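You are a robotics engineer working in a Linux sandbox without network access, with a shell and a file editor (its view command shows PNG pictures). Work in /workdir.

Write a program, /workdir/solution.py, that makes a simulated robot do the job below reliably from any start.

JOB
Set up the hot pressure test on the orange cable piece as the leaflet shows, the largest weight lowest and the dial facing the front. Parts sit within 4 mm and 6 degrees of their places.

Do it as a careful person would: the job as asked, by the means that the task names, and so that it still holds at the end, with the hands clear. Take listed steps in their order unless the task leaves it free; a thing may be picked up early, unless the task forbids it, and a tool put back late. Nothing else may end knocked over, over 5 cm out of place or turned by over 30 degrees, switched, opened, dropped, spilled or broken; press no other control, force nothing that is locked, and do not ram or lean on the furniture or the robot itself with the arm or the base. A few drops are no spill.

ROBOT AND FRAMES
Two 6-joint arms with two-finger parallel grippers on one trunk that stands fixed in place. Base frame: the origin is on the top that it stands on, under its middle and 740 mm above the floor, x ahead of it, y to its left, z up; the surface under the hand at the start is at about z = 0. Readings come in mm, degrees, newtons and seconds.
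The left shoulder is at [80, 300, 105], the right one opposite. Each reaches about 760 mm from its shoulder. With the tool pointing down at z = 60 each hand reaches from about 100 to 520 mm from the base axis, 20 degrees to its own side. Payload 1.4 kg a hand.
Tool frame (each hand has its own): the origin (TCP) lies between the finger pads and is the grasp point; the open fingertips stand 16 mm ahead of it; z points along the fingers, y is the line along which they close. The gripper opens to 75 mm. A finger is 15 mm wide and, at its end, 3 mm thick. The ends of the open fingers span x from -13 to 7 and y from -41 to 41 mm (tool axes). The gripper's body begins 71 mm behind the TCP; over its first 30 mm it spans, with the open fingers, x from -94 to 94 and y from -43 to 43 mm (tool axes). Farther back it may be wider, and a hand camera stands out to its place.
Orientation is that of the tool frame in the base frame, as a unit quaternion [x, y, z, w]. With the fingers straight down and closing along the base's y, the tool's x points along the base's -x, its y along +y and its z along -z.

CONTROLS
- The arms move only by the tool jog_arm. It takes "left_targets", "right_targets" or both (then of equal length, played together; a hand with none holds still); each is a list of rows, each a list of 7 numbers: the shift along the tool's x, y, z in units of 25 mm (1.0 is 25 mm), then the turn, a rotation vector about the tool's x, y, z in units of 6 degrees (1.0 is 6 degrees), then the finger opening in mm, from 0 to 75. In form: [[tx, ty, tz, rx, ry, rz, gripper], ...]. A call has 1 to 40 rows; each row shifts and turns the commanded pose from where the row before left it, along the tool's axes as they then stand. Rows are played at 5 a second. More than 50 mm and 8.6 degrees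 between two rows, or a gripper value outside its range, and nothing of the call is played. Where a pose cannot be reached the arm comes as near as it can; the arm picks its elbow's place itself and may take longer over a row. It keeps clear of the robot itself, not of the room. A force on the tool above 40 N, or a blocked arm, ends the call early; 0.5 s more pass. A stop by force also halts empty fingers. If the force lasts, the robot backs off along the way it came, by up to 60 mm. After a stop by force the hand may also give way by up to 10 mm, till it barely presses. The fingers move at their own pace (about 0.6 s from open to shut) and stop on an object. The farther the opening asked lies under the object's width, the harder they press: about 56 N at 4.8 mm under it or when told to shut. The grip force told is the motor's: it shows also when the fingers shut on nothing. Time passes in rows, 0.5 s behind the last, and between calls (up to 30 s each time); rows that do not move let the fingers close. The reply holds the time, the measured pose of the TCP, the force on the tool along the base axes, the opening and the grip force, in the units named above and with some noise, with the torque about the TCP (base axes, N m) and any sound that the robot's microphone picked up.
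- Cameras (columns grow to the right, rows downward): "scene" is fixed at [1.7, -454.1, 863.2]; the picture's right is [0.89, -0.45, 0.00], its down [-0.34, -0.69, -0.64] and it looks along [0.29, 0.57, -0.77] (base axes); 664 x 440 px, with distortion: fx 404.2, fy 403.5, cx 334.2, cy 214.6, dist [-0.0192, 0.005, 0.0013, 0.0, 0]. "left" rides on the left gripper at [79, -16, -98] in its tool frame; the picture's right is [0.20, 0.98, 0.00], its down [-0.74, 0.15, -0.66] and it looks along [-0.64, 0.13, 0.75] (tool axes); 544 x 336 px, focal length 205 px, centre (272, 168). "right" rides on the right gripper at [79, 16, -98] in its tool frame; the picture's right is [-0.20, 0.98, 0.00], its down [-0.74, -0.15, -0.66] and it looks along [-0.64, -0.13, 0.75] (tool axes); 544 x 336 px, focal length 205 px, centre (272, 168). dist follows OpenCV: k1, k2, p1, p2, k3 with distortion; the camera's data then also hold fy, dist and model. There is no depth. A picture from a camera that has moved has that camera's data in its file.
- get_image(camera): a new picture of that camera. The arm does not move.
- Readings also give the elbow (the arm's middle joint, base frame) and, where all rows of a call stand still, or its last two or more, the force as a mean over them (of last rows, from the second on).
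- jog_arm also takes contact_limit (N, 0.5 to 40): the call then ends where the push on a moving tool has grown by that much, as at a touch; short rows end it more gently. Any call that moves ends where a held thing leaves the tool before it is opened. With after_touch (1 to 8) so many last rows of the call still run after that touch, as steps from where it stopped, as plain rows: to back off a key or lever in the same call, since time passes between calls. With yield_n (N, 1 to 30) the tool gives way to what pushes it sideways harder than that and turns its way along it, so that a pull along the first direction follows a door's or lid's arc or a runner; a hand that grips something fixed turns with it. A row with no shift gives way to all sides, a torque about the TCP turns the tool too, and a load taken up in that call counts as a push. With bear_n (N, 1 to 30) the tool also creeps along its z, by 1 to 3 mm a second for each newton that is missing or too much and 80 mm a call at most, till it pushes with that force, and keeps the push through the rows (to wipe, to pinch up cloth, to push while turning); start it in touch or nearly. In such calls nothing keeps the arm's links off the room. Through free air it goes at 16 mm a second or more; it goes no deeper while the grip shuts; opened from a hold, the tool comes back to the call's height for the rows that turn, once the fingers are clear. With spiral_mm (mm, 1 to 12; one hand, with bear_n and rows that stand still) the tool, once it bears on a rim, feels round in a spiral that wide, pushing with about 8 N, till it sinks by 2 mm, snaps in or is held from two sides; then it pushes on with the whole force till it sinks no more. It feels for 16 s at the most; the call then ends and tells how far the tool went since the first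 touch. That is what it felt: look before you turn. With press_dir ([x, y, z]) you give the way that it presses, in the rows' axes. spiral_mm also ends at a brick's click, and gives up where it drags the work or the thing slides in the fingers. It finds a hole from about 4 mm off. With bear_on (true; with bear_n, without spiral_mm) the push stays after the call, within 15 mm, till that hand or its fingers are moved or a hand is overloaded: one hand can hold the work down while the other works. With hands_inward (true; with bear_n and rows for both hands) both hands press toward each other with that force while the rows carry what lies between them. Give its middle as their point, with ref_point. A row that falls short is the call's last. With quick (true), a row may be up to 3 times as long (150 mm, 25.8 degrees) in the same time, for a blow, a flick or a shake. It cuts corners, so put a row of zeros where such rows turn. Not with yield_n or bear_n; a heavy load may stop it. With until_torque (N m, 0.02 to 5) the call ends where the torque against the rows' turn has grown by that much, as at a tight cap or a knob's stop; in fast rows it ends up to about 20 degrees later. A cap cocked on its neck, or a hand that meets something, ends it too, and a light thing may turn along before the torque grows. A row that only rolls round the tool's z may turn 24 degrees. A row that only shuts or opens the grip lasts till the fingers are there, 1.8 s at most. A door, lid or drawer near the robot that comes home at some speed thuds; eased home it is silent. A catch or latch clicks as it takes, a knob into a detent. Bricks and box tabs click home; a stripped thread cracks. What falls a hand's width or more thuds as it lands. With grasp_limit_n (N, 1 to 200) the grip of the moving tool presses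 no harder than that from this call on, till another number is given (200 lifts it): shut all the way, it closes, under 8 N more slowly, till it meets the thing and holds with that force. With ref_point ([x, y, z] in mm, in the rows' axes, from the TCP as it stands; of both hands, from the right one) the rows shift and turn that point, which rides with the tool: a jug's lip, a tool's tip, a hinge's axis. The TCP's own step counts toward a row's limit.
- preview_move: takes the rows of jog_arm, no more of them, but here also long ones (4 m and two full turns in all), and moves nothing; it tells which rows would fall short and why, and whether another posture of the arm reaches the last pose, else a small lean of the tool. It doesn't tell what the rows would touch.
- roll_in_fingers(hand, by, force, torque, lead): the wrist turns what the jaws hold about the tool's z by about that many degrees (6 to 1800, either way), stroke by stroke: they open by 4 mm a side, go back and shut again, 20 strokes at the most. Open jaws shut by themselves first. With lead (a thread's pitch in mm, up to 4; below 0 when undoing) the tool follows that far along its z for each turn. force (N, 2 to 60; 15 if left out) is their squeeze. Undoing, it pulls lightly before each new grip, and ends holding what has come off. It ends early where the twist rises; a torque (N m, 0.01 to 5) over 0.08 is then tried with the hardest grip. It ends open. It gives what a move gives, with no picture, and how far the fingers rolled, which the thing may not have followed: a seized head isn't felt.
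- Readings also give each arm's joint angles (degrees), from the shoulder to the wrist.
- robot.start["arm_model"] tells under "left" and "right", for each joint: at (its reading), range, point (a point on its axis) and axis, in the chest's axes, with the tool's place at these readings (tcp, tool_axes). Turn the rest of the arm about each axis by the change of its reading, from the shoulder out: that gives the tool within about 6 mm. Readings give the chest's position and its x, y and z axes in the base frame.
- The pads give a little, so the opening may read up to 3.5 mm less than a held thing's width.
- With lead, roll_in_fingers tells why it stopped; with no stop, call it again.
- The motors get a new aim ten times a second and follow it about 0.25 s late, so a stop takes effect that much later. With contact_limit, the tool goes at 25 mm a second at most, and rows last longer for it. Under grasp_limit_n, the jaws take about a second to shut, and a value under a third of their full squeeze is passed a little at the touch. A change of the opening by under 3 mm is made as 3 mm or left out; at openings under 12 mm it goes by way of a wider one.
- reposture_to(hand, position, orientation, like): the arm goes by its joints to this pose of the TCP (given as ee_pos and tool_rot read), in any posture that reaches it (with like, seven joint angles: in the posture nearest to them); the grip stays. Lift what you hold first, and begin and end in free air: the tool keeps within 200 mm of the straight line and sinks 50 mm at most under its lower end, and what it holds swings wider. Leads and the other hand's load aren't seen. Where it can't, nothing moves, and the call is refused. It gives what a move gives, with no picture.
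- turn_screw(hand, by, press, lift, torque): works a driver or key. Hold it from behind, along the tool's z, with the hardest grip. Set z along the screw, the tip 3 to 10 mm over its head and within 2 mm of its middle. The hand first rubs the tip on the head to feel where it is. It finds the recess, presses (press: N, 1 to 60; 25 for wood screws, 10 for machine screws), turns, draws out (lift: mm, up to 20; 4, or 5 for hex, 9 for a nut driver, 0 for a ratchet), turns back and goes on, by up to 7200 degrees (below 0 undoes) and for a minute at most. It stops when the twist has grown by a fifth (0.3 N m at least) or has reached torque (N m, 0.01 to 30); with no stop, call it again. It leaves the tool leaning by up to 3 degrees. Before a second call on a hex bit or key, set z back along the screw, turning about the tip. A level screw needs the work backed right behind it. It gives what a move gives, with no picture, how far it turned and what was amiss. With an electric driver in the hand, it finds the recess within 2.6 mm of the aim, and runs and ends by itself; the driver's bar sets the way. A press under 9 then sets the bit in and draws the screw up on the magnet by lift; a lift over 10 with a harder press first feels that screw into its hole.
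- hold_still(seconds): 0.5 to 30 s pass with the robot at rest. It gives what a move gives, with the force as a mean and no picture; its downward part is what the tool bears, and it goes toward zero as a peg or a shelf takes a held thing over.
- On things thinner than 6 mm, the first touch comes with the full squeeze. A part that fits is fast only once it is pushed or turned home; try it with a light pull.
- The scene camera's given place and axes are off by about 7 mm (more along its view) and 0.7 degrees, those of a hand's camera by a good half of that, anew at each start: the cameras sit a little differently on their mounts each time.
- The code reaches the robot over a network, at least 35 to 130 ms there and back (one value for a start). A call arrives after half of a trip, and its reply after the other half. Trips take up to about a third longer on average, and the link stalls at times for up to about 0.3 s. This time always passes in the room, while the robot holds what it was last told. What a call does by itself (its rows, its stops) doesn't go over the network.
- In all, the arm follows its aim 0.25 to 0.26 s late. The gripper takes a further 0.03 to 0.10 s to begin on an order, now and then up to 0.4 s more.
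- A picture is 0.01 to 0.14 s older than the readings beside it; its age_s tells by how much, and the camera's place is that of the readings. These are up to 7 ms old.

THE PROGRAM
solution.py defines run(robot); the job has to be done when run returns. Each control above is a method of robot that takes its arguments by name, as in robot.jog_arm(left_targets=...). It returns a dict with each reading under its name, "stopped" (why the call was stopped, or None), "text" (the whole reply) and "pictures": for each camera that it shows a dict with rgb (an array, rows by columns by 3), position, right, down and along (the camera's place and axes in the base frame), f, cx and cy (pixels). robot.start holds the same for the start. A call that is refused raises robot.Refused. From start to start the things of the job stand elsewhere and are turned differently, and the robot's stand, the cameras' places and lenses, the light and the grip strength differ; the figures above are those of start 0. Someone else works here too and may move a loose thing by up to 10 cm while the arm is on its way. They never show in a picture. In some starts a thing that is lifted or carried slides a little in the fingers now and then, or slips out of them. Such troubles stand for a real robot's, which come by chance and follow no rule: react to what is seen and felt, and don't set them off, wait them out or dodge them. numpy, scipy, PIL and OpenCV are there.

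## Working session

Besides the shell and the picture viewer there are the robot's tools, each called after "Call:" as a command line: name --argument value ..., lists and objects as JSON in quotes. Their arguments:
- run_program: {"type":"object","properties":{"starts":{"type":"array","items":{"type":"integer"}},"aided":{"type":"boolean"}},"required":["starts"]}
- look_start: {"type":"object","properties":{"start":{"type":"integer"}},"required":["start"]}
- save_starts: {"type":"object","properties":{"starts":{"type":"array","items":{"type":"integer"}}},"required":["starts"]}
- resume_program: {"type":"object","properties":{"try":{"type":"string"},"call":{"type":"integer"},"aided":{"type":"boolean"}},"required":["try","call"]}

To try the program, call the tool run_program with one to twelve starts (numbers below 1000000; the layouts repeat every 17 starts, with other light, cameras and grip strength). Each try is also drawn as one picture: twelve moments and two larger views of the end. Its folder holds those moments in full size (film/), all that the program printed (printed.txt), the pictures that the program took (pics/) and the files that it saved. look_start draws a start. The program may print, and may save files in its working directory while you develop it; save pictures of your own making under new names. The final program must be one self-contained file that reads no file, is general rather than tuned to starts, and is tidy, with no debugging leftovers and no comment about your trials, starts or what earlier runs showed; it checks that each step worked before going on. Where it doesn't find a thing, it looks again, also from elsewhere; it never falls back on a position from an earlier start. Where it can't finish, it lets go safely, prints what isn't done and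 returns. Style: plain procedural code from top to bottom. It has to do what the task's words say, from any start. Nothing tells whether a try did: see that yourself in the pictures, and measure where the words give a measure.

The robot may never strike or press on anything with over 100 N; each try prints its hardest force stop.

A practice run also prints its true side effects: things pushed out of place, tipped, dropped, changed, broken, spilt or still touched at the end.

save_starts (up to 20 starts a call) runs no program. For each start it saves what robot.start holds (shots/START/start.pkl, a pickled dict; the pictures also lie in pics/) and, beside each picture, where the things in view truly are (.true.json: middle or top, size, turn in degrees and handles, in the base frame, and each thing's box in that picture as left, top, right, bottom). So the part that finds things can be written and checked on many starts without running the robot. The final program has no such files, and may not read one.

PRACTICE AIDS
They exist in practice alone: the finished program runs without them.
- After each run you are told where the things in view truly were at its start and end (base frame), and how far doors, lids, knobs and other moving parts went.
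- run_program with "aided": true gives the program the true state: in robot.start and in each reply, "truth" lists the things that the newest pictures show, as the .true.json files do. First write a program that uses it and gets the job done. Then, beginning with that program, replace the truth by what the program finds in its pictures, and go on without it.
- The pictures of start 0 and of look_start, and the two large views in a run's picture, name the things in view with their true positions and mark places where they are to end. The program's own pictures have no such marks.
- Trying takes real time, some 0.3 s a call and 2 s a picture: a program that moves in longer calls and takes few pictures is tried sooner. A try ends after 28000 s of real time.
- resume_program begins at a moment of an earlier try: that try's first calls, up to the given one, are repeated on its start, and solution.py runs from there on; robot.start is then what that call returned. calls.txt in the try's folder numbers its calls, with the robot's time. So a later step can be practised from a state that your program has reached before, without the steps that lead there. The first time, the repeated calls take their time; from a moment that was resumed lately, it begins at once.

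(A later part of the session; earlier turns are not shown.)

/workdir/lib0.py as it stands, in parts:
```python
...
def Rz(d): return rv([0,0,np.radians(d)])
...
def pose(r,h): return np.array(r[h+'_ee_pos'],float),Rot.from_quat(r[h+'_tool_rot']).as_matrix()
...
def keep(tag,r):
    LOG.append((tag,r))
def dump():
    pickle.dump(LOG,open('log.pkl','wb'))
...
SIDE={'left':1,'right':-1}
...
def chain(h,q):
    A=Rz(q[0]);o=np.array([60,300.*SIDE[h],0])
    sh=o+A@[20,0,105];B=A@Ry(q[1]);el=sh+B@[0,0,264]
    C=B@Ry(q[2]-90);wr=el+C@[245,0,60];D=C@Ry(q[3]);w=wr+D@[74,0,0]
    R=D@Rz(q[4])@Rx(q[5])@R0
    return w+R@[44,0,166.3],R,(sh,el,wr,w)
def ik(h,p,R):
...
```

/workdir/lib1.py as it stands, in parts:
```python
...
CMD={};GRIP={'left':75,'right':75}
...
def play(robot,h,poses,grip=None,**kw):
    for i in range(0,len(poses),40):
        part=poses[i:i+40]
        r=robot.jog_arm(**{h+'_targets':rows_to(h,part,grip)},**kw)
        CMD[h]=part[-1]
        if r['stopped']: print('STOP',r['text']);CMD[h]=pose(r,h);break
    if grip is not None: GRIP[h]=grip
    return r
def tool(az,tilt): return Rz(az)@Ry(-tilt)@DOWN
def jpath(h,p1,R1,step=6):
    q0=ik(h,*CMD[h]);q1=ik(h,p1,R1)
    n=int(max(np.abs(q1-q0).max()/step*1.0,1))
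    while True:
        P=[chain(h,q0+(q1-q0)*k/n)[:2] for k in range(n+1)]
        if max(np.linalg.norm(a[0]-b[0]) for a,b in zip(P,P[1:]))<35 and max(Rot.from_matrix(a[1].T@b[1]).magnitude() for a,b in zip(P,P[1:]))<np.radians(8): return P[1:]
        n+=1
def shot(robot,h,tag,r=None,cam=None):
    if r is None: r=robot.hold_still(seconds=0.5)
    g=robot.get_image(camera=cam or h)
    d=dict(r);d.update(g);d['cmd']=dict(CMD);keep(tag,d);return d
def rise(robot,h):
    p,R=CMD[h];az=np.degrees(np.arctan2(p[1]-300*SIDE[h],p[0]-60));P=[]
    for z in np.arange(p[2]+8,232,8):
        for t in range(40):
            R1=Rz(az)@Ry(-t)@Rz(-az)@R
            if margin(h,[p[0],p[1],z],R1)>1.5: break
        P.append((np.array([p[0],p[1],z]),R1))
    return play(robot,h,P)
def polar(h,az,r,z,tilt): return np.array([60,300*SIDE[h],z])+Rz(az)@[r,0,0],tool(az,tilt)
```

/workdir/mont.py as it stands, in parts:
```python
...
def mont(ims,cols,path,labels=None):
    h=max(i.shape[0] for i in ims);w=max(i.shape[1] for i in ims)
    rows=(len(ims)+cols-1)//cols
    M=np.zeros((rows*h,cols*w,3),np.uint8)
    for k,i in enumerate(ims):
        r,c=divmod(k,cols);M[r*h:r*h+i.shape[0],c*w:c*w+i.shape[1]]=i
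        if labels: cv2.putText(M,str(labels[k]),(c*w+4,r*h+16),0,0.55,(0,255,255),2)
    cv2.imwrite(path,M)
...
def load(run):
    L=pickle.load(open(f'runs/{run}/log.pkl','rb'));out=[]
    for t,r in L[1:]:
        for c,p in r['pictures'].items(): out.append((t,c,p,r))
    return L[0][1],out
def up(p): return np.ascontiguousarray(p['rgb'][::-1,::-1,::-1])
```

```bash
cd /workdir && cat eng.py models.py off.py mont.py solution.py | head -700
```

```text
import numpy as np, cv2
from scipy.spatial import ConvexHull
from scipy.spatial.transform import Rotation as Rot
def unit(v): return v/np.linalg.norm(v,axis=-1,keepdims=True)
def frame(p,R=None):
    T=np.eye(4);T[:3,3]=p
    if R is not None: T[:3,:3]=R
    return T
def inv(T): return frame(-T[:3,:3].T@T[:3,3],T[:3,:3].T)
def app(T,P): return np.asarray(P)@T[:3,:3].T+T[:3,3]
def nudge(v): return frame(v[:3],Rot.from_rotvec(np.radians(v[3:])).as_matrix())
def hull(pts,col,edges=None):
    pts=np.array(pts,float);H=ConvexHull(pts)
    if edges is None:
        edges=[]
        for i,tri in enumerate(H.simplices):
            for k,j in enumerate(H.neighbors[i]):
                if j>i and H.equations[i,:3]@H.equations[j,:3]<0.97: edges.append(np.delete(tri,k))
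    return dict(planes=np.unique(H.equations.round(6),axis=0),col=col,pts=pts,lines=[pts[list(e)] for e in edges])
def box(x0,x1,y0,y1,z0,z1,col):
    return hull([[x,y,z] for x in (x0,x1) for y in (y0,y1) for z in (z0,z1)],col)
def cyl(a,b,r,col,bore=0,rims=(0,1)):
    a=np.array(a,float);b=np.array(b,float);w=unit(b-a);u=unit(np.cross(w,[0.36,0.48,0.8]))
    return dict(a=a,len=np.linalg.norm(b-a),ax=np.array([u,np.cross(w,u),w]),r=r,bore=bore,col=col,rims=rims)
def outline(model,eye,step,lay=None):
    P=[];Tn=[];ID=[]
    def seg(a,b,i):
        n=lay[i] if lay else max(int(np.linalg.norm(b-a)/step),1)
        P.append(a+np.outer((np.arange(n)+.5)/n,b-a));Tn.append(np.tile(unit(b-a),(n,1)));ID.append(np.full(n,i))
    i=0
    for s in model:
        if 'planes' in s:
            for a,b in s['lines']: seg(a,b,i);i+=1
            continue
        u,v,w=s['ax']
        for r in (s['r'],s['bore']):
            for e in s['rims'] if r else ():
                n=lay[i] if lay else max(int(6.28*r/step),12);t=np.arange(n)*2*np.pi/n
                c,sn=np.cos(t)[:,None],np.sin(t)[:,None]
                P.append(s['a']+e*s['len']*w+r*(c*u+sn*v));Tn.append(c*v-sn*u);ID.append(np.full(n,i));i+=1
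        e=s['ax']@(eye-s['a']);d=np.hypot(e[0],e[1])
        for sg in (-1,1):
            t=np.arctan2(e[1],e[0])+sg*np.arccos(min(s['r']/d,1));a=s['a']+s['r']*(np.cos(t)*u+np.sin(t)*v)
            seg(a,a+s['len']*w,i);i+=1
    return np.vstack(P),np.vstack(Tn),np.concatenate(ID)
def hits(s,eye,D,grow):
    """entry parameter t along eye+t*D, inf where missed"""
    with np.errstate(all='ignore'):
        if 'planes' in s:
            N=s['planes'];k=D@N[:,:3].T;t=-(N[:,:3]@eye+N[:,3]-grow)/k
            t0=np.where(k<0,t,-np.inf).max(1);t1=np.where(k>=0,t,np.inf).min(1)
        else:
            e=s['ax']@(eye-s['a']);d=D@s['ax'].T
            A=d[:,0]**2+d[:,1]**2;B=d[:,:2]@e[:2];q=np.sqrt(B*B-A*(e[:2]@e[:2]-(s['r']+grow)**2))
            za=(-grow-e[2])/d[:,2];zb=(s['len']+grow-e[2])/d[:,2]
            t0=np.maximum((-B-q)/A,np.minimum(za,zb));t1=np.minimum((q-B)/A,np.maximum(za,zb))
        return np.where((t0<t1)&(t1>0),t0,np.inf)
def hidden(scene,Pc,own=None):
    """scene: list of (model, pose in camera); Pc points in camera frame"""
    out=np.zeros(len(Pc),bool)
    for k,(m,T,grow) in enumerate(scene):
        eye=-T[:3,:3].T@T[:3,3];D=Pc@T[:3,:3]
        for s in m: out|=hits(s,eye,D,grow)<1
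    return out
def proj(p,Pc): return Pc[:,:2]/Pc[:,2:]*p['f']+[p['cx']-.5,p['cy']-.5]
def prep(p):
    if 'soft' not in p: p['soft']=cv2.GaussianBlur(p['rgb'].astype(np.float32),(0,0),0.6)
    return p['soft']
def edge_search(p,uv,n,reach):
    img=prep(p);o=np.arange(-reach-1.5,reach+1.6,0.5);t=n[:,::-1]*[1,-1]
    prof=0
    for k in (-1,0,1):
        xy=(uv[:,None]+k*t[:,None]+o[None,:,None]*n[:,None]).astype(np.float32)
        prof=prof+cv2.remap(img,xy[...,0],xy[...,1],cv2.INTER_CUBIC,borderMode=cv2.BORDER_REPLICATE)/3
    g=np.linalg.norm(prof[:,2:]-prof[:,:-2],axis=2);o=o[1:-1]
    peak=(g[:,1:-1]>=g[:,:-2])&(g[:,1:-1]>=g[:,2:])
    sc=peak*g[:,1:-1]/(g[:,1:-1]+12)*np.exp(-0.5*(o[1:-1]/(0.7*reach))**2)
    j=sc.argmax(1)+1;i=np.arange(len(uv));a,b,c=g[i,j-1],g[i,j],g[i,j+1]
    d=o[j]+0.25*np.clip((a-c)/np.minimum(a-2*b+c,-1e-6),-1,1)
    return d,b*(sc.max(1)>0)
def samples(p,model,T,scene,px=4):
    eye=-T[:3,:3].T@T[:3,3];step=max(np.linalg.norm(T[:3,3]),60)/p['f']*px
    P,Tn,ID=outline(model,eye,step);Pc=app(T,P)
    ok=Pc[:,2]>20;Pc[~ok,2]=20
    uv=proj(p,Pc);t=proj(p,Pc+0.1*Tn@T[:3,:3].T)-uv;ln=np.linalg.norm(t,axis=1)
    H,W=p['rgb'].shape[:2]
    ok&=(uv[:,0]>3)&(uv[:,0]<W-4)&(uv[:,1]>3)&(uv[:,1]<H-4)&(ln*Pc[:,2]/p['f']>0.025)
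    ok[ok]=~hidden(scene,Pc[ok])
    n=t[:,::-1]*[1,-1]/(ln[:,None]+1e-9)
    return dict(P=P[ok],uv=uv[ok],n=n[ok],id=ID[ok],ok=ok,lay=np.bincount(ID).tolist(),eye=eye)
from eng import *
DIM=dict(pz=12,sx=55,sr=13,sb=6.8,sz=42,pz0=2,px=85,py=50,vx=15,vy=28,vz=43,vf=2,vb=31,lx0=-80,lx1=-26,ly0=-46,ly1=-26,
 yr=11,yb=7,yh=30,yz0=8,yz1=20,yw=12,pr=5,kx=16,
 bh=10,bb=4.7,br=8,bi=4.5,
 gc=22,gr=26,gs=4,gs1=-17,gk=7,gk0=-11,gp=2,gy=0,gb=25,gy1=-6,gt=3,
 rs=13,rt=4,hb=7,h3=4.5,h3x=55,wb=5.7,wl=12,wm=9.5,ws=8,rp=12)
def build(d):
    g=type('D',(),d);M={}
    V=[hull([[sg*x,y,z] for x,z in ((0,g.pz),(g.vx,g.pz),(g.vx,g.vz),(g.vx-g.vf,g.vz),(0,g.vb)) for y in (-g.vy,g.vy)],'steel',
        [(2,3),(4,5),(6,7),(8,9)]+[(a+k,b+k) for a,b in ((0,2),(2,4),(6,8)) for k in (0,1)]) for sg in (-1,1)]
    lab=hull([[x,y,z] for z in (g.pz,g.pz+.3) for x in (g.lx0,g.lx1) for y in (g.ly0,g.ly1)],'yellow',[(4,5),(6,7),(4,6),(5,7)])
    bx=lambda x0,x1,y0,y1,z0,z1,c: hull([[x,y,z] for x in (x0,x1) for y in (y0,y1) for z in (z0,z1)],c,[(0,1),(2,3),(4,5),(6,7),(0,2),(1,3),(4,6),(5,7),(0,4),(1,5),(2,6),(3,7)])
    M['pressure rig base']=[bx(-g.px,g.px,-g.py,g.py,g.pz0,g.pz,'blue'),lab]+V+[cyl([x,0,g.pz],[x,0,g.sz],g.sr,'blue',g.sb) for x in (-g.sx,g.sx)]
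    M['load yoke']=[cyl([x,0,0],[x,0,g.yh],g.yr,'brass',g.yb) for x in (-g.sx,g.sx)]+[bx(-g.sx+g.yr-2,g.sx-g.yr+2,-g.yw,g.yw,g.yz0,g.yz1,'steel'),cyl([0,0,g.yz1],[0,0,75],g.pr,'steel')]
    M['gauge bridge']=[bx(-70,70,-12,12,0,g.bh,'red'),cyl([0,0,g.bh],[0,0,22],g.br,'brass',g.bi)]+[cyl([x,0,g.bh-.1],[x,0,g.bh],g.bb,'red',0,(1,)) for x in (-g.sx,g.sx)]
    M['cable test piece']=[cyl([-50,0,11],[50,0,11],11,'orange')]
    M['guide rod']=[cyl([0,0,0],[0,0,153-g.rs],6,'steel'),cyl([0,0,153-g.rs],[0,0,153],g.rt,'steel')]
    M['drilled plywood holder']=[bx(-90,90,-35,35,0,48,'wood'),cyl([g.h3x,0,47.9],[g.h3x,0,48],g.h3,'wood',0,(1,))]
    M['plywood yoke rest']=[bx(-115,115,-40,40,0,g.rp,'wood')]
    for n,r,h in (('large',26,g.wl),('medium',21,g.wm),('small',16,g.ws)): M[n+' ring weight']=[cyl([0,0,0],[0,0,h],r,'brass',g.wb)]
    M['dent gauge']=[cyl([0,-10,g.gc],[0,g.gy1,g.gc],26.5,'dark',g.gr-2),cyl([0,g.gy1,g.gc],[0,10,g.gc],g.gb,'steel'),cyl([0,g.gy,-g.gs1-54],[0,g.gy,g.gk0],g.gs,'steel'),cyl([0,g.gy,-54],[0,g.gy,-g.gs1-54],g.gp,'steel'),cyl([0,g.gy,g.gk0],[0,g.gy,0],g.gk,'steel'),cyl([0,g.gy,48],[0,g.gy,54],g.gt,'steel')]
    return M
from lib0 import *
from eng import *
from mont import *
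import models
def campose(p): 
    R=np.array([p['right'],p['down'],p['along']]).T;u,_,v=np.linalg.svd(R);return frame(p['position'],u@v)
def truth_pose(t,facedown=False):
    c=np.array(t['centre'],float);R=Rz(t['yaw'])
    if t['name']=='dent gauge': return frame(c,R@Rx(90 if facedown else -90))
    if t['name']=='load yoke' and t['tilt']>80:
        R=R@Rx(90 if facedown else -90);return frame(c-R@[0,0,37.5],R)
    c[2]=t['foot_top_z'][0];return frame(c,R)
def fmask(pics):
    A=np.array([p['rgb'].max(2) for p in pics]);m=(np.percentile(A,85,axis=0)<75).astype(np.uint8)
    m[:110]=0
    n,l=cv2.connectedComponents(m);m=(l==np.bincount(l[325][l[325]>0]).argmax()).astype(np.uint8)
    c=cv2.findContours(m,cv2.RETR_EXTERNAL,cv2.CHAIN_APPROX_NONE)[0];cv2.drawContours(m,c,-1,1,-1)
    m=cv2.morphologyEx(m,cv2.MORPH_CLOSE,np.ones((41,41),np.uint8))
    return cv2.dilate(m,np.ones((9,9),np.uint8))>0
def collect(p,C,objs,M,mask,px=4,skip=()):
    Ci=inv(C);scene=[(M[n],Ci@T,-0.3) for n,T in objs];out=[]
    for k,(n,T) in enumerate(objs):
        if n in skip: continue
        Tc=Ci@T
        if Tc[2,3]<30 or np.linalg.norm(Tc[:3,3])>560: continue
        s=samples(p,M[n],Tc,scene,px)
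        if len(s['uv'])==0: continue
        keep=~mask[s['uv'][:,1].round().astype(int),s['uv'][:,0].round().astype(int)]
        idx=np.flatnonzero(s['ok'])[keep]
        for key in ('P','uv','n','id'): s[key]=s[key][keep]
        s['idx']=idx;s['k']=k
        if len(idx)>3: out.append(s)
    return out
def gradmaps(p,blur):
    g=prep(p);gx=cv2.Sobel(g,-1,1,0)/8;gy=cv2.Sobel(g,-1,0,1)/8;out=[]
    for a in np.arange(8)*np.pi/8:
        m=np.linalg.norm(gx*np.cos(a)+gy*np.sin(a),axis=2);m=m*m/(m*m+25)
        out.append(cv2.GaussianBlur(m,(0,0),blur)-cv2.GaussianBlur(m,(0,0),8))
    return np.array(out)
def coarse(p,C,objs,M,mask,rng=7,st=0.7):
    S=collect(p,C,objs,M,mask,6);Pc=np.vstack([app(inv(C)@objs[s['k']][1],s['P']) for s in S]);n=np.vstack([s['n'] for s in S])
    b=np.round(np.arctan2(n[:,1],n[:,0])/np.pi*8).astype(int)%8;G=gradmaps(p,1.8)
    a=np.arange(-rng,rng+.1,st);W=np.array(np.meshgrid(a,a,a[::2])).reshape(3,-1).T
    Rs=Rot.from_rotvec(np.radians(W)).as_matrix();Q=np.einsum('kji,nj->kni',Rs,Pc)
    uv=proj(p,Q.reshape(-1,3)).round().astype(int).reshape(len(W),-1,2)
    sc=G[b,uv[...,1].clip(0,335),uv[...,0].clip(0,543)].mean(1);k=sc.argmax()
    return C@frame([0,0,0],Rs[k]),sc[k]
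def fitcam(p,C,objs,M,mask,reaches=(8,6,4,4,3,2,2,2)):
    for reach in reaches:
        S=collect(p,C,objs,M,mask);Pc=np.vstack([app(inv(C)@objs[s['k']][1],s['P']) for s in S]);n=np.vstack([s['n'] for s in S]);uv=np.vstack([s['uv'] for s in S])
        d,g=edge_search(p,uv,n,reach)
        J=np.array([((proj(p,app(inv(nudge(e*1e-3)),Pc))-uv)*n).sum(1)*1e3 for e in np.eye(6)]).T
        x=np.zeros(6)
        for _ in range(4):
            w=g*g/(g*g+100)/(1+((d-J@x)/(reach/4))**2)
            x=np.linalg.solve(J.T@(J*w[:,None])+np.eye(6)*.02,J.T@(w*d))
        C=C@nudge(x)
    return C,np.mean((np.abs(d-J@x)<.7)&(g>5)),len(d)
def draw(p,C,objs,M,mask,s=2,flip=True):
    im=cv2.resize(np.ascontiguousarray(p['rgb'][...,::-1]),None,fx=s,fy=s,interpolation=cv2.INTER_CUBIC)
    for S in collect(p,C,objs,M,mask,3):
        for u in S['uv']: cv2.circle(im,tuple(((u+.5)*s*16-8).round().astype(int)),12,(255,0,255),-1,cv2.LINE_AA,4)
    return np.ascontiguousarray(im[::-1,::-1]) if flip else im
import cv2,numpy as np,sys
def mont(ims,cols,path,labels=None):
    h=max(i.shape[0] for i in ims);w=max(i.shape[1] for i in ims)
    rows=(len(ims)+cols-1)//cols
    M=np.zeros((rows*h,cols*w,3),np.uint8)
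    for k,i in enumerate(ims):
        r,c=divmod(k,cols);M[r*h:r*h+i.shape[0],c*w:c*w+i.shape[1]]=i
        if labels: cv2.putText(M,str(labels[k]),(c*w+4,r*h+16),0,0.55,(0,255,255),2)
    cv2.imwrite(path,M)
import pickle
def load(run):
    L=pickle.load(open(f'runs/{run}/log.pkl','rb'));out=[]
    for t,r in L[1:]:
        for c,p in r['pictures'].items(): out.append((t,c,p,r))
    return L[0][1],out
def up(p): return np.ascontiguousarray(p['rgb'][::-1,::-1,::-1])
import numpy as np, cv2, pickle, time
from scipy.spatial.transform import Rotation as Rot
from scipy.optimize import least_squares
np.set_printoptions(precision=2,suppress=True,linewidth=160)
def rv(v): return Rot.from_rotvec(v).as_matrix()
def Rz(d): return rv([0,0,np.radians(d)])
def Ry(d): return rv([0,np.radians(d),0])
def Rx(d): return rv([np.radians(d),0,0])
DOWN=np.diag([-1.,1,-1])
def pose(r,h): return np.array(r[h+'_ee_pos'],float),Rot.from_quat(r[h+'_tool_rot']).as_matrix()
def fk(M,q):
    R=np.eye(3);t=np.zeros(3)
    for i in range(7):
        if i==2: continue
        a=np.array(M['axis'][i]);a=a/np.linalg.norm(a);p=np.array(M['point'][i])
        Ri=rv(a*np.radians(q[i]-M['at'][i]))
        t=t+R@(p-Ri@p);R=R@Ri
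    return R@np.array(M['tcp'])+t+[0,0,105],R@np.array(M['tool_axes']).T
LOG=[]
def keep(tag,r):
    LOG.append((tag,r))
def dump():
    pickle.dump(LOG,open('log.pkl','wb'))
R0=np.array([[0,0,1.],[0,1,0],[-1,0,0]])
SIDE={'left':1,'right':-1}
LO=np.array([-148,-88,2,-88,-88,-118.]);HI=np.array([148,118,175,88,88,118.])
def joints(r,h):
    a=r[h+'_joint angles'];s=SIDE[h]
    return np.array([-s*a[0],a[1],a[3],a[4],s*(a[5]-90),-s*a[6]])
def chain(h,q):
    A=Rz(q[0]);o=np.array([60,300.*SIDE[h],0])
    sh=o+A@[20,0,105];B=A@Ry(q[1]);el=sh+B@[0,0,264]
    C=B@Ry(q[2]-90);wr=el+C@[245,0,60];D=C@Ry(q[3]);w=wr+D@[74,0,0]
    R=D@Rz(q[4])@Rx(q[5])@R0
    return w+R@[44,0,166.3],R,(sh,el,wr,w)
def ik(h,p,R):
    w=np.asarray(p)-R@[44,0,166.3]-[60,300*SIDE[h],0]
    psi=np.degrees(np.arctan2(w[1],w[0]));L=Rz(-psi)@R;z=L[:,2]
    phi=np.degrees(np.arcsin(np.clip(z[1],-1,1)));th=np.degrees(np.arctan2(-z[2],z[0]))
    X=(Ry(th)@Rz(phi)).T@L@R0.T;rho=np.degrees(np.arctan2(X[2,1],X[1,1]))
    a=np.hypot(w[0],w[1])-20-74*np.cos(np.radians(th));b=w[2]-105+74*np.sin(np.radians(th))
    l1,l2=264,np.hypot(245,60);d=np.hypot(a,b);c=(d*d-l1*l1-l2*l2)/(2*l1*l2)
    if abs(c)>1: return None
    e=np.arccos(c);q2=np.degrees(np.arctan2(a,b)-np.arctan2(l2*np.sin(e),l1+l2*np.cos(e)))
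    q4=np.degrees(e+np.arctan2(60,245))
    return np.array([psi,q2,q4,th+90-q2-q4,phi,rho])
def margin(h,p,R):
    q=ik(h,p,R)
    return -99 if q is None else min((q-LO).min(),(HI-q).min())
class Arm: pass
CMD={};GRIP={'left':75,'right':75}
def rows_to(h,poses,grip=None):
    rows=[];p,R=CMD[h]
    for p1,R1 in poses:
        rows.append([*(R.T@(p1-p)/25),*(np.degrees(Rot.from_matrix(R.T@R1).as_rotvec())/6),GRIP[h] if grip is None else grip]);p,R=p1,R1
    return [[float(x) for x in r] for r in rows]
def line(h,p1,R1,step=30,turn=7):
    p,R=CMD[h];p1=np.array(p1,float);w=Rot.from_matrix(R.T@R1).as_rotvec()
    n=int(max(np.linalg.norm(p1-p)/step,np.degrees(np.linalg.norm(w))/turn))+1
    return [(p+(p1-p)*k/n,R@rv(w*k/n)) for k in range(1,n+1)]
def play(robot,h,poses,grip=None,**kw):
    for i in range(0,len(poses),40):
        part=poses[i:i+40]
        r=robot.jog_arm(**{h+'_targets':rows_to(h,part,grip)},**kw)
        CMD[h]=part[-1]
        if r['stopped']: print('STOP',r['text']);CMD[h]=pose(r,h);break
    if grip is not None: GRIP[h]=grip
    return r
def tool(az,tilt): return Rz(az)@Ry(-tilt)@DOWN
def jpath(h,p1,R1,step=6):
    q0=ik(h,*CMD[h]);q1=ik(h,p1,R1)
    n=int(max(np.abs(q1-q0).max()/step*1.0,1))
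    while True:
        P=[chain(h,q0+(q1-q0)*k/n)[:2] for k in range(n+1)]
        if max(np.linalg.norm(a[0]-b[0]) for a,b in zip(P,P[1:]))<35 and max(Rot.from_matrix(a[1].T@b[1]).magnitude() for a,b in zip(P,P[1:]))<np.radians(8): return P[1:]
        n+=1
def shot(robot,h,tag,r=None,cam=None):
    if r is None: r=robot.hold_still(seconds=0.5)
    g=robot.get_image(camera=cam or h)
    d=dict(r);d.update(g);d['cmd']=dict(CMD);keep(tag,d);return d
def rise(robot,h):
    p,R=CMD[h];az=np.degrees(np.arctan2(p[1]-300*SIDE[h],p[0]-60));P=[]
    for z in np.arange(p[2]+8,232,8):
        for t in range(40):
            R1=Rz(az)@Ry(-t)@Rz(-az)@R
            if margin(h,[p[0],p[1],z],R1)>1.5: break
        P.append((np.array([p[0],p[1],z]),R1))
    return play(robot,h,P)
def polar(h,az,r,z,tilt): return np.array([60,300*SIDE[h],z])+Rz(az)@[r,0,0],tool(az,tilt)
def run(robot):
    s=robot.start; keep('start',s)
    for h in SIDE: CMD[h]=pose(s,h)
    T={t['name']:t for t in s['truth']}
    for h in SIDE: rise(robot,h)
    def to(h,P,g=None): return play(robot,h,jpath(h,*P)+[P],g)
    for h in SIDE: to(h,polar(h,0,230,225,20))
    end=T['pressure rig base']['yaw']!=-90
    for h in SIDE:
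        for az,r,z,t,g in ((0,230,225,20,75),(40,210,205,12,75),(80,190,215,18,40),(-35,200,210,15,10)):
            if az<0 and end and h=='right': az=20
            shot(robot,h,'survey',to(h,polar(h,-SIDE[h]*az,r,z,t),g))
        to(h,polar(h,0,200,225,20),75)
    shot(robot,'left','scene',cam='scene')
    for n in ('load yoke','dent gauge'):
        P=np.array(T[n]['centre']);P[2]=20
        h=min(SIDE,key=lambda h:abs(np.hypot(P[0]-60,P[1]-300*SIDE[h])-280));a=np.degrees(np.arctan2(P[1]-300*SIDE[h],P[0]-60));r=np.hypot(P[0]-60,P[1]-300*SIDE[h])
        rods=[np.array(t['centre']) for t in s['truth'] if t['name']=='guide rod']
        hi=polar(h,a,min(max(r-60,180),330),225,22);to(h,hi)
        for daz,tilt in ((25,18),(-25,25)):
            R=tool(a+daz,tilt);p=P-R@[15,0,85]
            if min(np.linalg.norm((p-x)[:2]) for x in rods)<190: p=P-R@[5,0,190]
            while margin(h,p,R)<2 and tilt<50: tilt+=5;R=tool(a+daz,tilt)
            if margin(h,p,R)>2: shot(robot,h,n,play(robot,h,line(h,p,R)+[(p,R)]))
        play(robot,h,line(h,*hi));to(h,polar(h,0,200,225,20))
    dump()
```

```bash
cd /workdir && cat > v1.py <<'E'
from mont import *
import numpy as np
ims=[];lab=[]
for s in (1,2,5,14,6,11,13,15):
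    st,L=load(f'008_start{s}')
    for t,c,p,r in L:
        if t=='load yoke': ims.append(up(p));lab.append(f'{s} {c}')
mont(ims[:12],3,'v/yokes.png',lab)
E
python v1.py; python - <<'E'
import pickle
d=pickle.load(open('/workdir/c1.pkl','rb'));print(type(d), [type(x) for x in d]); print({k:round(v,1) for k,v in d[0].items()} if isinstance(d[0],dict) else '')
E
cat shots/1/pics/000_scene.true.json | head -c 2500
```

```text
<class 'tuple'> [<class 'list'>, <class 'list'>, <class 'dict'>, <class 'dict'>]

{"time_s": 0.0, "things": [{"name": "guide rod", "centre": [411.0, 359.0, 83.0], "size": [12.0, 12.0, 153.0], "yaw": -71.0, "tilt": 0, "foot_top_z": [6.0, 159.0], "box": [212, 268, 222, 294]}, {"name": "guide rod", "centre": [428.0, 312.0, 83.0], "size": [12.0, 12.0, 153.0], "yaw": -71.0, "tilt": 0, "foot_top_z": [6.0, 159.0], "box": [224, 260, 231, 280]}, {"name": "cable test piece", "centre": [458.0, -264.0, 31.0], "size": [100.0, 22.0, 22.0], "yaw": 20.0, "tilt": 0, "foot_top_z": [20.0, 42.0], "box": [346, 164, 376, 179]}, {"name": "load yoke", "centre": [229.0, -48.0, 35.0], "size": [132.0, 24.0, 75.0], "yaw": -11.0, "tilt": 23, "foot_top_z": [-4.0, 74.0], "box": [354, 232, 386, 267]}, {"name": "large ring weight", "centre": [255.0, -177.0, 6.0], "size": [52.0, 52.0, 12.0], "yaw": 53.0, "tilt": 0, "foot_top_z": [0.0, 12.0], "box": [381, 216, 398, 231]}, {"name": "medium ring weight", "centre": [221.0, -92.0, 5.0], "size": [42.0, 42.0, 9.0], "yaw": -113.0, "tilt": 0, "foot_top_z": [0.0, 9.0], "box": [372, 240, 387, 252]}, {"name": "small ring weight", "centre": [279.0, -266.0, 4.0], "size": [32.0, 32.0, 8.0], "yaw": -80.0, "tilt": 0, "foot_top_z": [0.0, 8.0], "box": [397, 200, 407, 210]}, {"name": "gauge bridge", "centre": [427.0, 22.0, 11.0], "size": [140.0, 24.0, 22.0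], "yaw": 49.0, "tilt": 0, "foot_top_z": [0.0, 22.0], "box": [285, 225, 328, 235]}, {"name": "dent gauge", "centre": [231.0, 293.0, 10.0], "size": [53.0, 20.0, 108.0], "yaw": 146.0, "tilt": 90, "foot_top_z": [0.0, 20.0], "box": [263, 313, 297, 333]}, {"name": "drilled plywood holder", "centre": [431.0, 303.0, 24.0], "size": [180.0, 70.0, 48.0], "yaw": -71.0, "tilt": 0, "foot_top_z": [0.0, 48.0], "box": [203, 248, 256, 313]}, {"name": "plywood yoke rest", "centre": [428.0, -181.0, 17.0], "size": [230.0, 80.0, 34.0], "yaw": -70.0, "tilt": 0, "foot_top_z": [0.0, 34.0], "box": [323, 171, 372, 225]}, {"name": "leaflet", "centre": [628.0, 184.0, 133.0], "size": [420.0, 193.0, 265.0], "yaw": -88.0, "tilt": 0, "foot_top_z": [0.0, 265.0], "box": [134, 119, 293, 284]}, {"name": "pressure rig base", "centre": [300.0, 80.0, 22.0], "size": [170.0, 100.0, 43.0], "yaw": -90.0, "tilt": 0, "foot_top_z": [0.0, 43.0], "box": [298, 238, 353, 292]}]}
```

View /workdir/v/yokes.png

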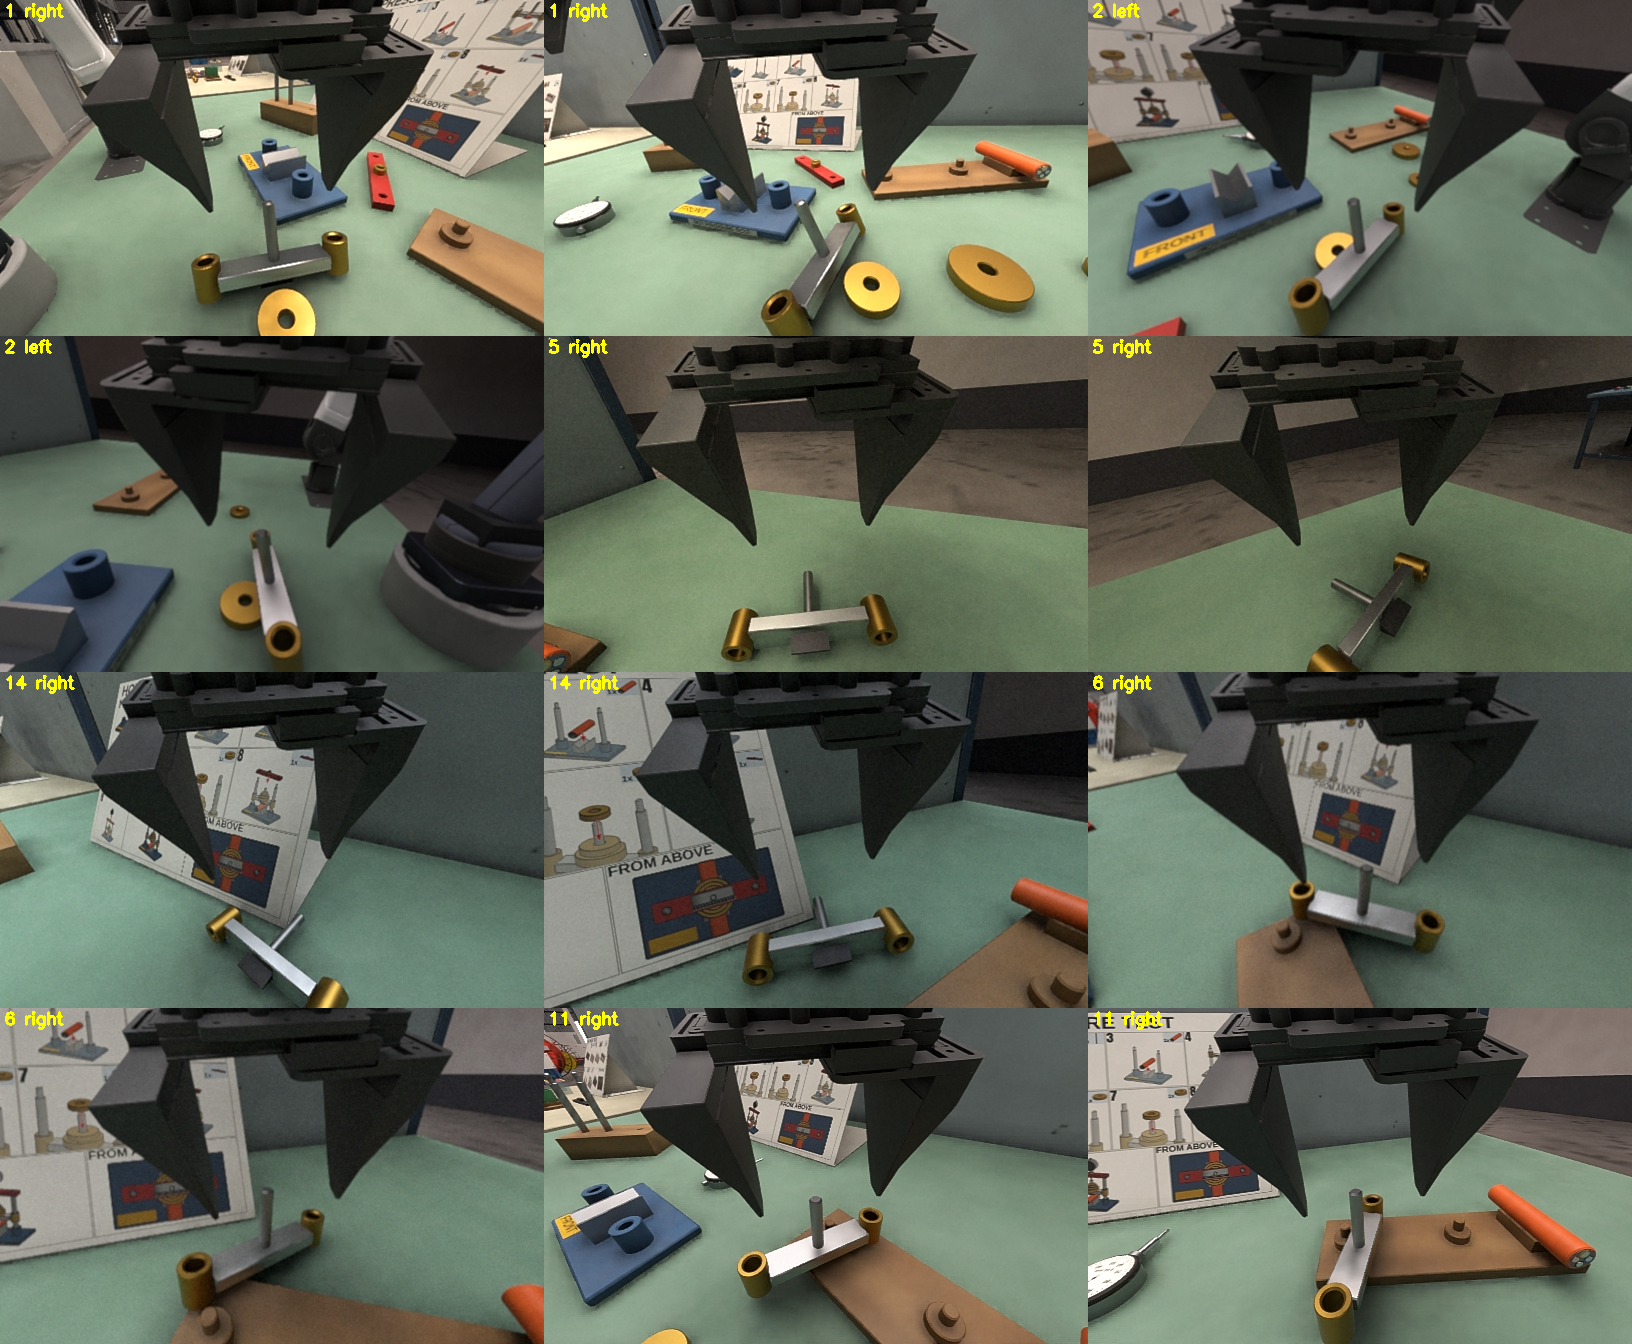

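```bash
cd /workdir && cat > v1.py <<'E'
from mont import *
import numpy as np,pickle
ims=[];lab=[]
def crop(s,k,x,y,w=220,h=130):
    st,L=load(f'008_start{s}');P=[p for t,c,p,r in L if t=='load yoke']
    im=up(P[k])[y:y+h,x:x+w];return cv2.resize(im,None,fx=3.4,fy=3.4,interpolation=cv2.INTER_CUBIC)
mont([crop(5,0,160,206),crop(14,1,180,200),crop(1,0,170,195),crop(13,0,170,190)],2,'v/yokes.png')
d=pickle.load(open('/workdir/c1.pkl','rb'));print({k:round(float(v),1) for k,v in d[3].items()} if not isinstance(list(d[3].values())[0],np.ndarray) else {k:round(float(v),1) for k,v in d[2].items()})
import json
for s in range(17):
    T={t['name']:t for t in json.load(open(f'shots/{s}/pics/000_scene.true.json'))['things']}
    t=T.get('load yoke');print(s,t and (t['centre'],t['tilt'],t['foot_top_z'],t['yaw']))
E
python v1.py
```

```text
{'pz': 12.6, 'sx': 55.0, 'sr': 12.7, 'sb': 5.9, 'sz': 41.0, 'pz0': 3.4, 'px': 84.5, 'py': 49.8, 'vx': 16.0, 'vy': 27.8, 'vz': 42.7, 'vf': 3.1, 'vb': 29.7, 'lx0': -80.2, 'lx1': -26.1, 'ly0': -45.6, 'ly1': -28.1, 'yr': 10.8, 'yb': 6.0, 'yh': 32.9, 'yz0': 12.2, 'yz1': 23.6, 'yw': 11.4, 'pr': 4.8, 'kx': 16.0, 'bh': 11.2, 'bb': 5.4, 'br': 8.4, 'bi': 5.2, 'gc': 21.1, 'gr': 27.3, 'gs': 1.1, 'gs1': -16.8, 'gk': 3.2, 'gk0': -14.1, 'gp': 0.0, 'gy': -1.8, 'gb': 25.6, 'gy1': -10.0, 'gt': 0.0, 'rs': 16.4, 'rt': 3.9, 'hb': 7.0, 'h3': 4.4, 'h3x': 55.3, 'wb': 5.8, 'wl': 10.5, 'wm': 8.3, 'ws': 6.0, 'rp': 10.6}
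0 ([469.0, 67.0, 37.0], 0, [0.0, 75.0], 174.0)
1 ([229.0, -48.0, 35.0], 23, [-4.0, 74.0], -11.0)
2 ([163.0, 10.0, 37.0], 13, [-2.0, 76.0], 103.0)
3 ([199.0, -310.0, 37.0], 0, [0.0, 75.0], -89.0)
4 ([77.0, 81.0, 37.0], 0, [0.0, 75.0], 171.0)
5 ([129.0, -678.0, 12.0], 90, [0.0, 24.0], -154.0)
6 ([508.0, -136.0, 40.0], 6, [-4.0, 85.0], 112.0)
7 ([299.0, -87.0, 37.0], 0, [0.0, 75.0], -69.0)
8 ([405.0, 131.0, 37.0], 0, [0.0, 75.0], 66.0)
9 ([138.0, 22.0, 37.0], 0, [0.0, 75.0], -122.0)
10 ([449.0, 198.0, 37.0], 0, [0.0, 75.0], 153.0)
11 ([338.0, -194.0, 49.0], 0, [12.0, 87.0], 151.0)
12 ([198.0, -145.0, 37.0], 0, [0.0, 75.0], -88.0)
13 ([223.0, -304.0, 39.0], 5, [-4.0, 82.0], -154.0)
14 ([542.0, -124.0, 12.0], 90, [0.0, 24.0], -99.0)
15 ([324.0, -6.0, 37.0], 0, [0.0, 75.0], -162.0)
16 ([259.0, -344.0, 37.0], 0, [0.0, 75.0], -67.0)
```

View /workdir/v/yokes.png

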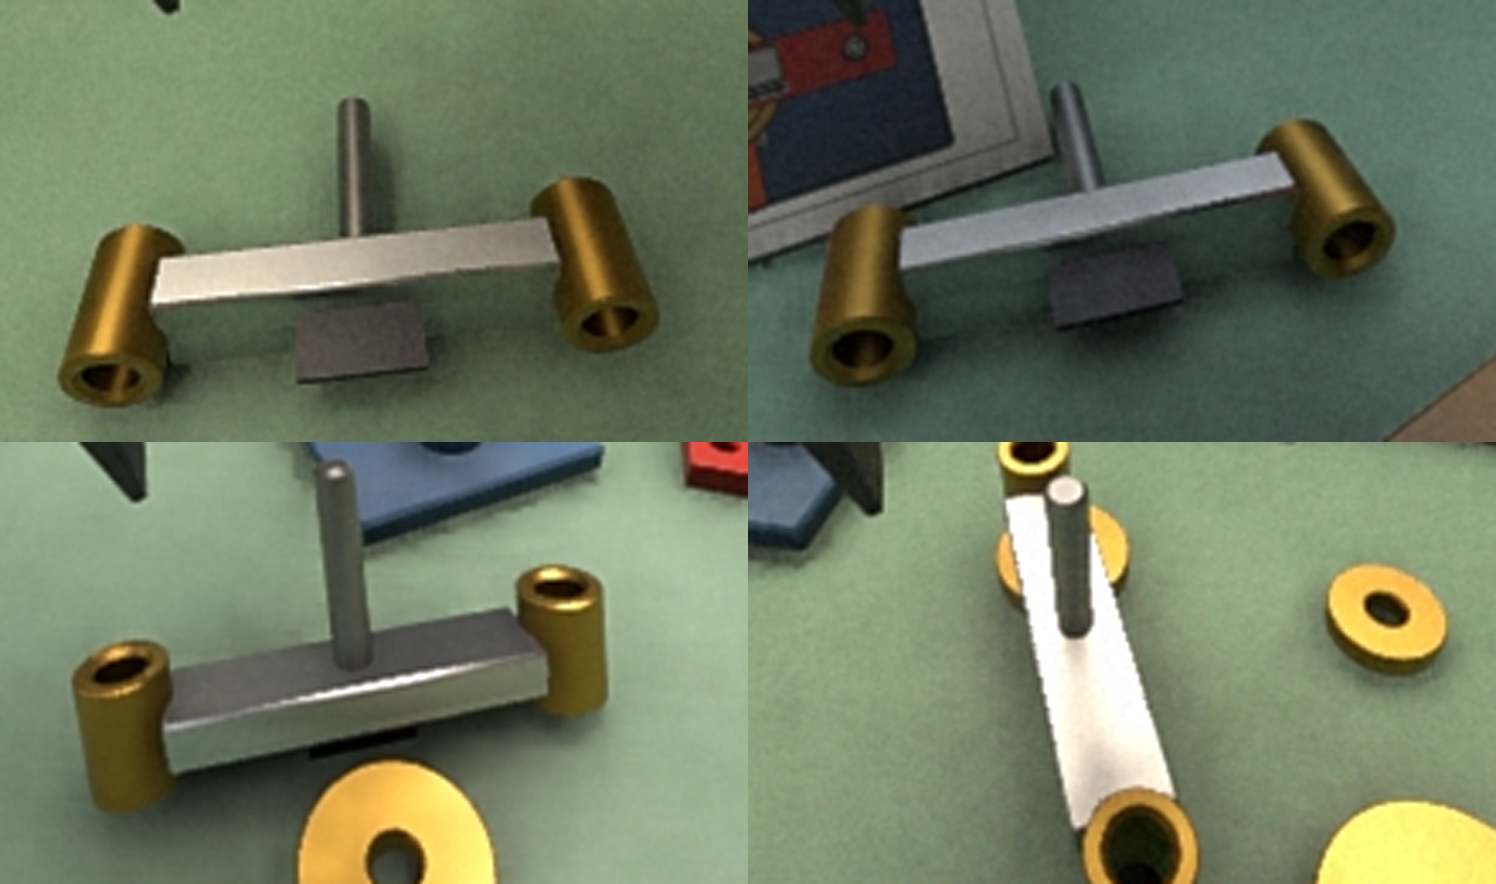

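```bash
cd /workdir && cat > e1.py <<'E'
def run(robot):
    s=robot.start; keep('start',s)
    for h in SIDE: CMD[h]=pose(s,h)
    for h in SIDE: rise(robot,h)
    def to(h,P,g=None): return play(robot,h,jpath(h,*P)+[P],g)
    for h in SIDE: to(h,polar(h,0,230,225,20))
    to('left',(np.array([250,130,230.]),tool(-65,55)))
    for roll,g in ((0,75),(-100,75),(-50,75),(-50,0),(40,75),(40,0),(100,75)):
        R=tool(45,25)@Rz(roll);c=np.array([290,-60,290.]);p=c+R@[44,0,80]
        print(roll,ik('right',p,R))
        r=to('right',(p,R),g);r=robot.hold_still(seconds=1)
        shot(robot,'left',f'{roll} {g}',r)
    to('left',polar('left',0,230,225,20));to('right',polar('right',20,300,150,20),75)
    h='right';q0=ik(h,*CMD[h]);D=[]
    seq=[2,1,0]+list(np.arange(-.15,-1.5,-.15))+list(np.arange(-1.2,1.5,.15))+[-2,2,-1.5,1.5,-1,1,-.8,.8,-.6,.6,-.4,.4,0]+list(np.arange(.5,5,.5))+list(np.arange(4,-1,-1))
    for d in seq:
        q=q0+d;r=play(robot,h,[chain(h,q)[:2]]);D.append((q,ik(h,*pose(r,h)),r[h+'_wrist_force']))
    pickle.dump(D,open('fr.pkl','wb'))
    dump()
E
cat lib0.py lib1.py e1.py > solution.py; python -c "
from solution import *
print(ik('left',np.array([250,130,230.]),tool(-65,55)))
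for roll in (0,-100,-50,40,100):
    R=tool(45,25)@Rz(roll);c=np.array([290,-60,290.]);p=c+R@[44,0,80];print(p,ik('right',p,R))
"
```

```text
[-25.88 -35.04 117.93  49.18 -31.12  25.01]
[285.71 -64.29 198.9 ] [46.37  0.28 88.24 66.48 -0.58  1.24]
[349.44 -61.84 220.72] [ 46.37   0.28  88.24  66.48  -0.58 -98.76]
[319.62 -78.05 205.54] [ 46.37   0.28  88.24  66.48  -0.58 -48.76]
[272.31 -37.69 203.25] [46.37  0.28 88.24 66.48 -0.58 41.24]
[288.16  -0.56 220.72] [ 46.37   0.28  88.24  66.48  -0.58 101.24]
```

```bash
cd /workdir && sed -i 's/np.array(\[250,130,230.\]),tool(-65,55)/np.array([240,115,300.]),tool(-70,80)/' e1.py && cat lib0.py lib1.py e1.py > solution.py; python -c "
from solution import *
print(ik('left',np.array([240,115,300.]),tool(-70,80)))"
```

```text
[-16.83 -45.64 125.17  26.86 -52.03  13.06]
```

Call:
run_program --starts '[0]' --aided true

```text
start 0: the program crashed; ended at 77 s after 61 calls; force stops 0; side effects: none; picture: runs/009_start0/film.png
truly, at the start (base frame, mm): guide rod middle [388.0, 454.0, 83.0], turned -104.0 degrees; guide rod middle [376.0, 406.0, 83.0], turned -104.0 degrees; cable test piece middle [412.0, -302.0, 31.0], turned -7.0 degrees; load yoke middle [469.0, 67.0, 37.0], turned 174.0 degrees; large ring weight middle [165.0, -126.0, 6.0], turned -69.0 degrees; medium ring weight middle [286.0, -73.0, 5.0], turned -113.0 degrees; small ring weight middle [140.0, -208.0, 4.0], turned -76.0 degrees; gauge bridge middle [153.0, 290.0, 11.0], turned -78.0 degrees; dent gauge middle [394.0, 265.0, 10.0], turned -35.0 degrees; drilled plywood holder middle [373.0, 396.0, 24.0], turned -104.0 degrees; plywood yoke rest middle [423.0, -215.0, 17.0], turned -97.0 degrees; pressure rig base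 middle [300.0, 80.0, 22.0], turned -90.0 degrees; leaflet middle [669.0, 93.0, 133.0], turned -92.0 degrees
truly, at the end (base frame, mm): guide rod middle [376.0, 406.0, 83.0], turned -104.0 degrees; cable test piece middle [412.0, -302.0, 31.0], turned -7.0 degrees; load yoke middle [469.0, 67.0, 37.0], turned 174.0 degrees; large ring weight middle [165.0, -126.0, 6.0], turned -69.0 degrees; medium ring weight middle [286.0, -73.0, 5.0], turned -113.0 degrees; gauge bridge middle [153.0, 290.0, 11.0], turned -78.0 degrees; dent gauge middle [394.0, 265.0, 10.0], turned -35.0 degrees; plywood yoke rest middle [423.0, -215.0, 17.0], turned -97.0 degrees; drilled plywood holder middle [373.0, 396.0, 24.0], turned -104.0 degrees; pressure rig base middle [300.0, 80.0, 22.0], turned -90.0 degrees; leaflet middle [669.0, 93.0, 133.0], turned -92.0 degrees
0 [46.37  0.28 88.24 66.48 -0.58  1.24]
-100 [ 46.37   0.28  88.24  66.48  -0.58 -98.76]
-50 [ 46.37   0.28  88.24  66.48  -0.58 -48.76]
-50 [ 46.37   0.28  88.24  66.48  -0.58 -48.76]
40 [46.37  0.28 88.24 66.48 -0.58 41.24]
40 [46.37  0.28 88.24 66.48 -0.58 41.24]
100 [ 46.37   0.28  88.24  66.48  -0.58 101.24]
Traceback (most recent call last):
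  File "solution.py", line 106, in run
    q=q0+d;r=play(robot,h,[chain(h,q)[:2]]);D.append((q,ik(h,*pose(r,h)),r[h+'_wrist_force']))
             ~~~~^^^^^^^^^^^^^^^^^^^^^^^^^^
  File "solution.py", line 64, in play
    r=robot.jog_arm(**{h+'_targets':rows_to(h,part,grip)},**kw)
Refused: row 1 steps farther than a row can; nothing moved
```

```bash
cd /workdir && sed -i 's/r=play(robot,h,\[chain(h,q)\[:2\]\]);D/r=play(robot,h,line(h,*chain(h,q)[:2]));D/' e1.py && cat lib0.py lib1.py e1.py > solution.py; ls runs/009_start0/pics | head -30; python - <<'E'
from mont import *
import glob
F=sorted(glob.glob('runs/009_start0/pics/*left.png'))[1:]
mont([cv2.resize(cv2.imread(f)[::-1,::-1][150:,120:420],None,fx=2,fy=2,interpolation=cv2.INTER_CUBIC) for f in F],3,'v/a.png')
E
```

```text
000_left.json
000_left.png
000_right.json
000_right.png
000_scene.json
000_scene.png
010_left.json
010_left.png
014_left.json
014_left.png
018_left.json
018_left.png
021_left.json
021_left.png
025_left.json
025_left.png
028_left.json
028_left.png
032_left.json
032_left.png
```

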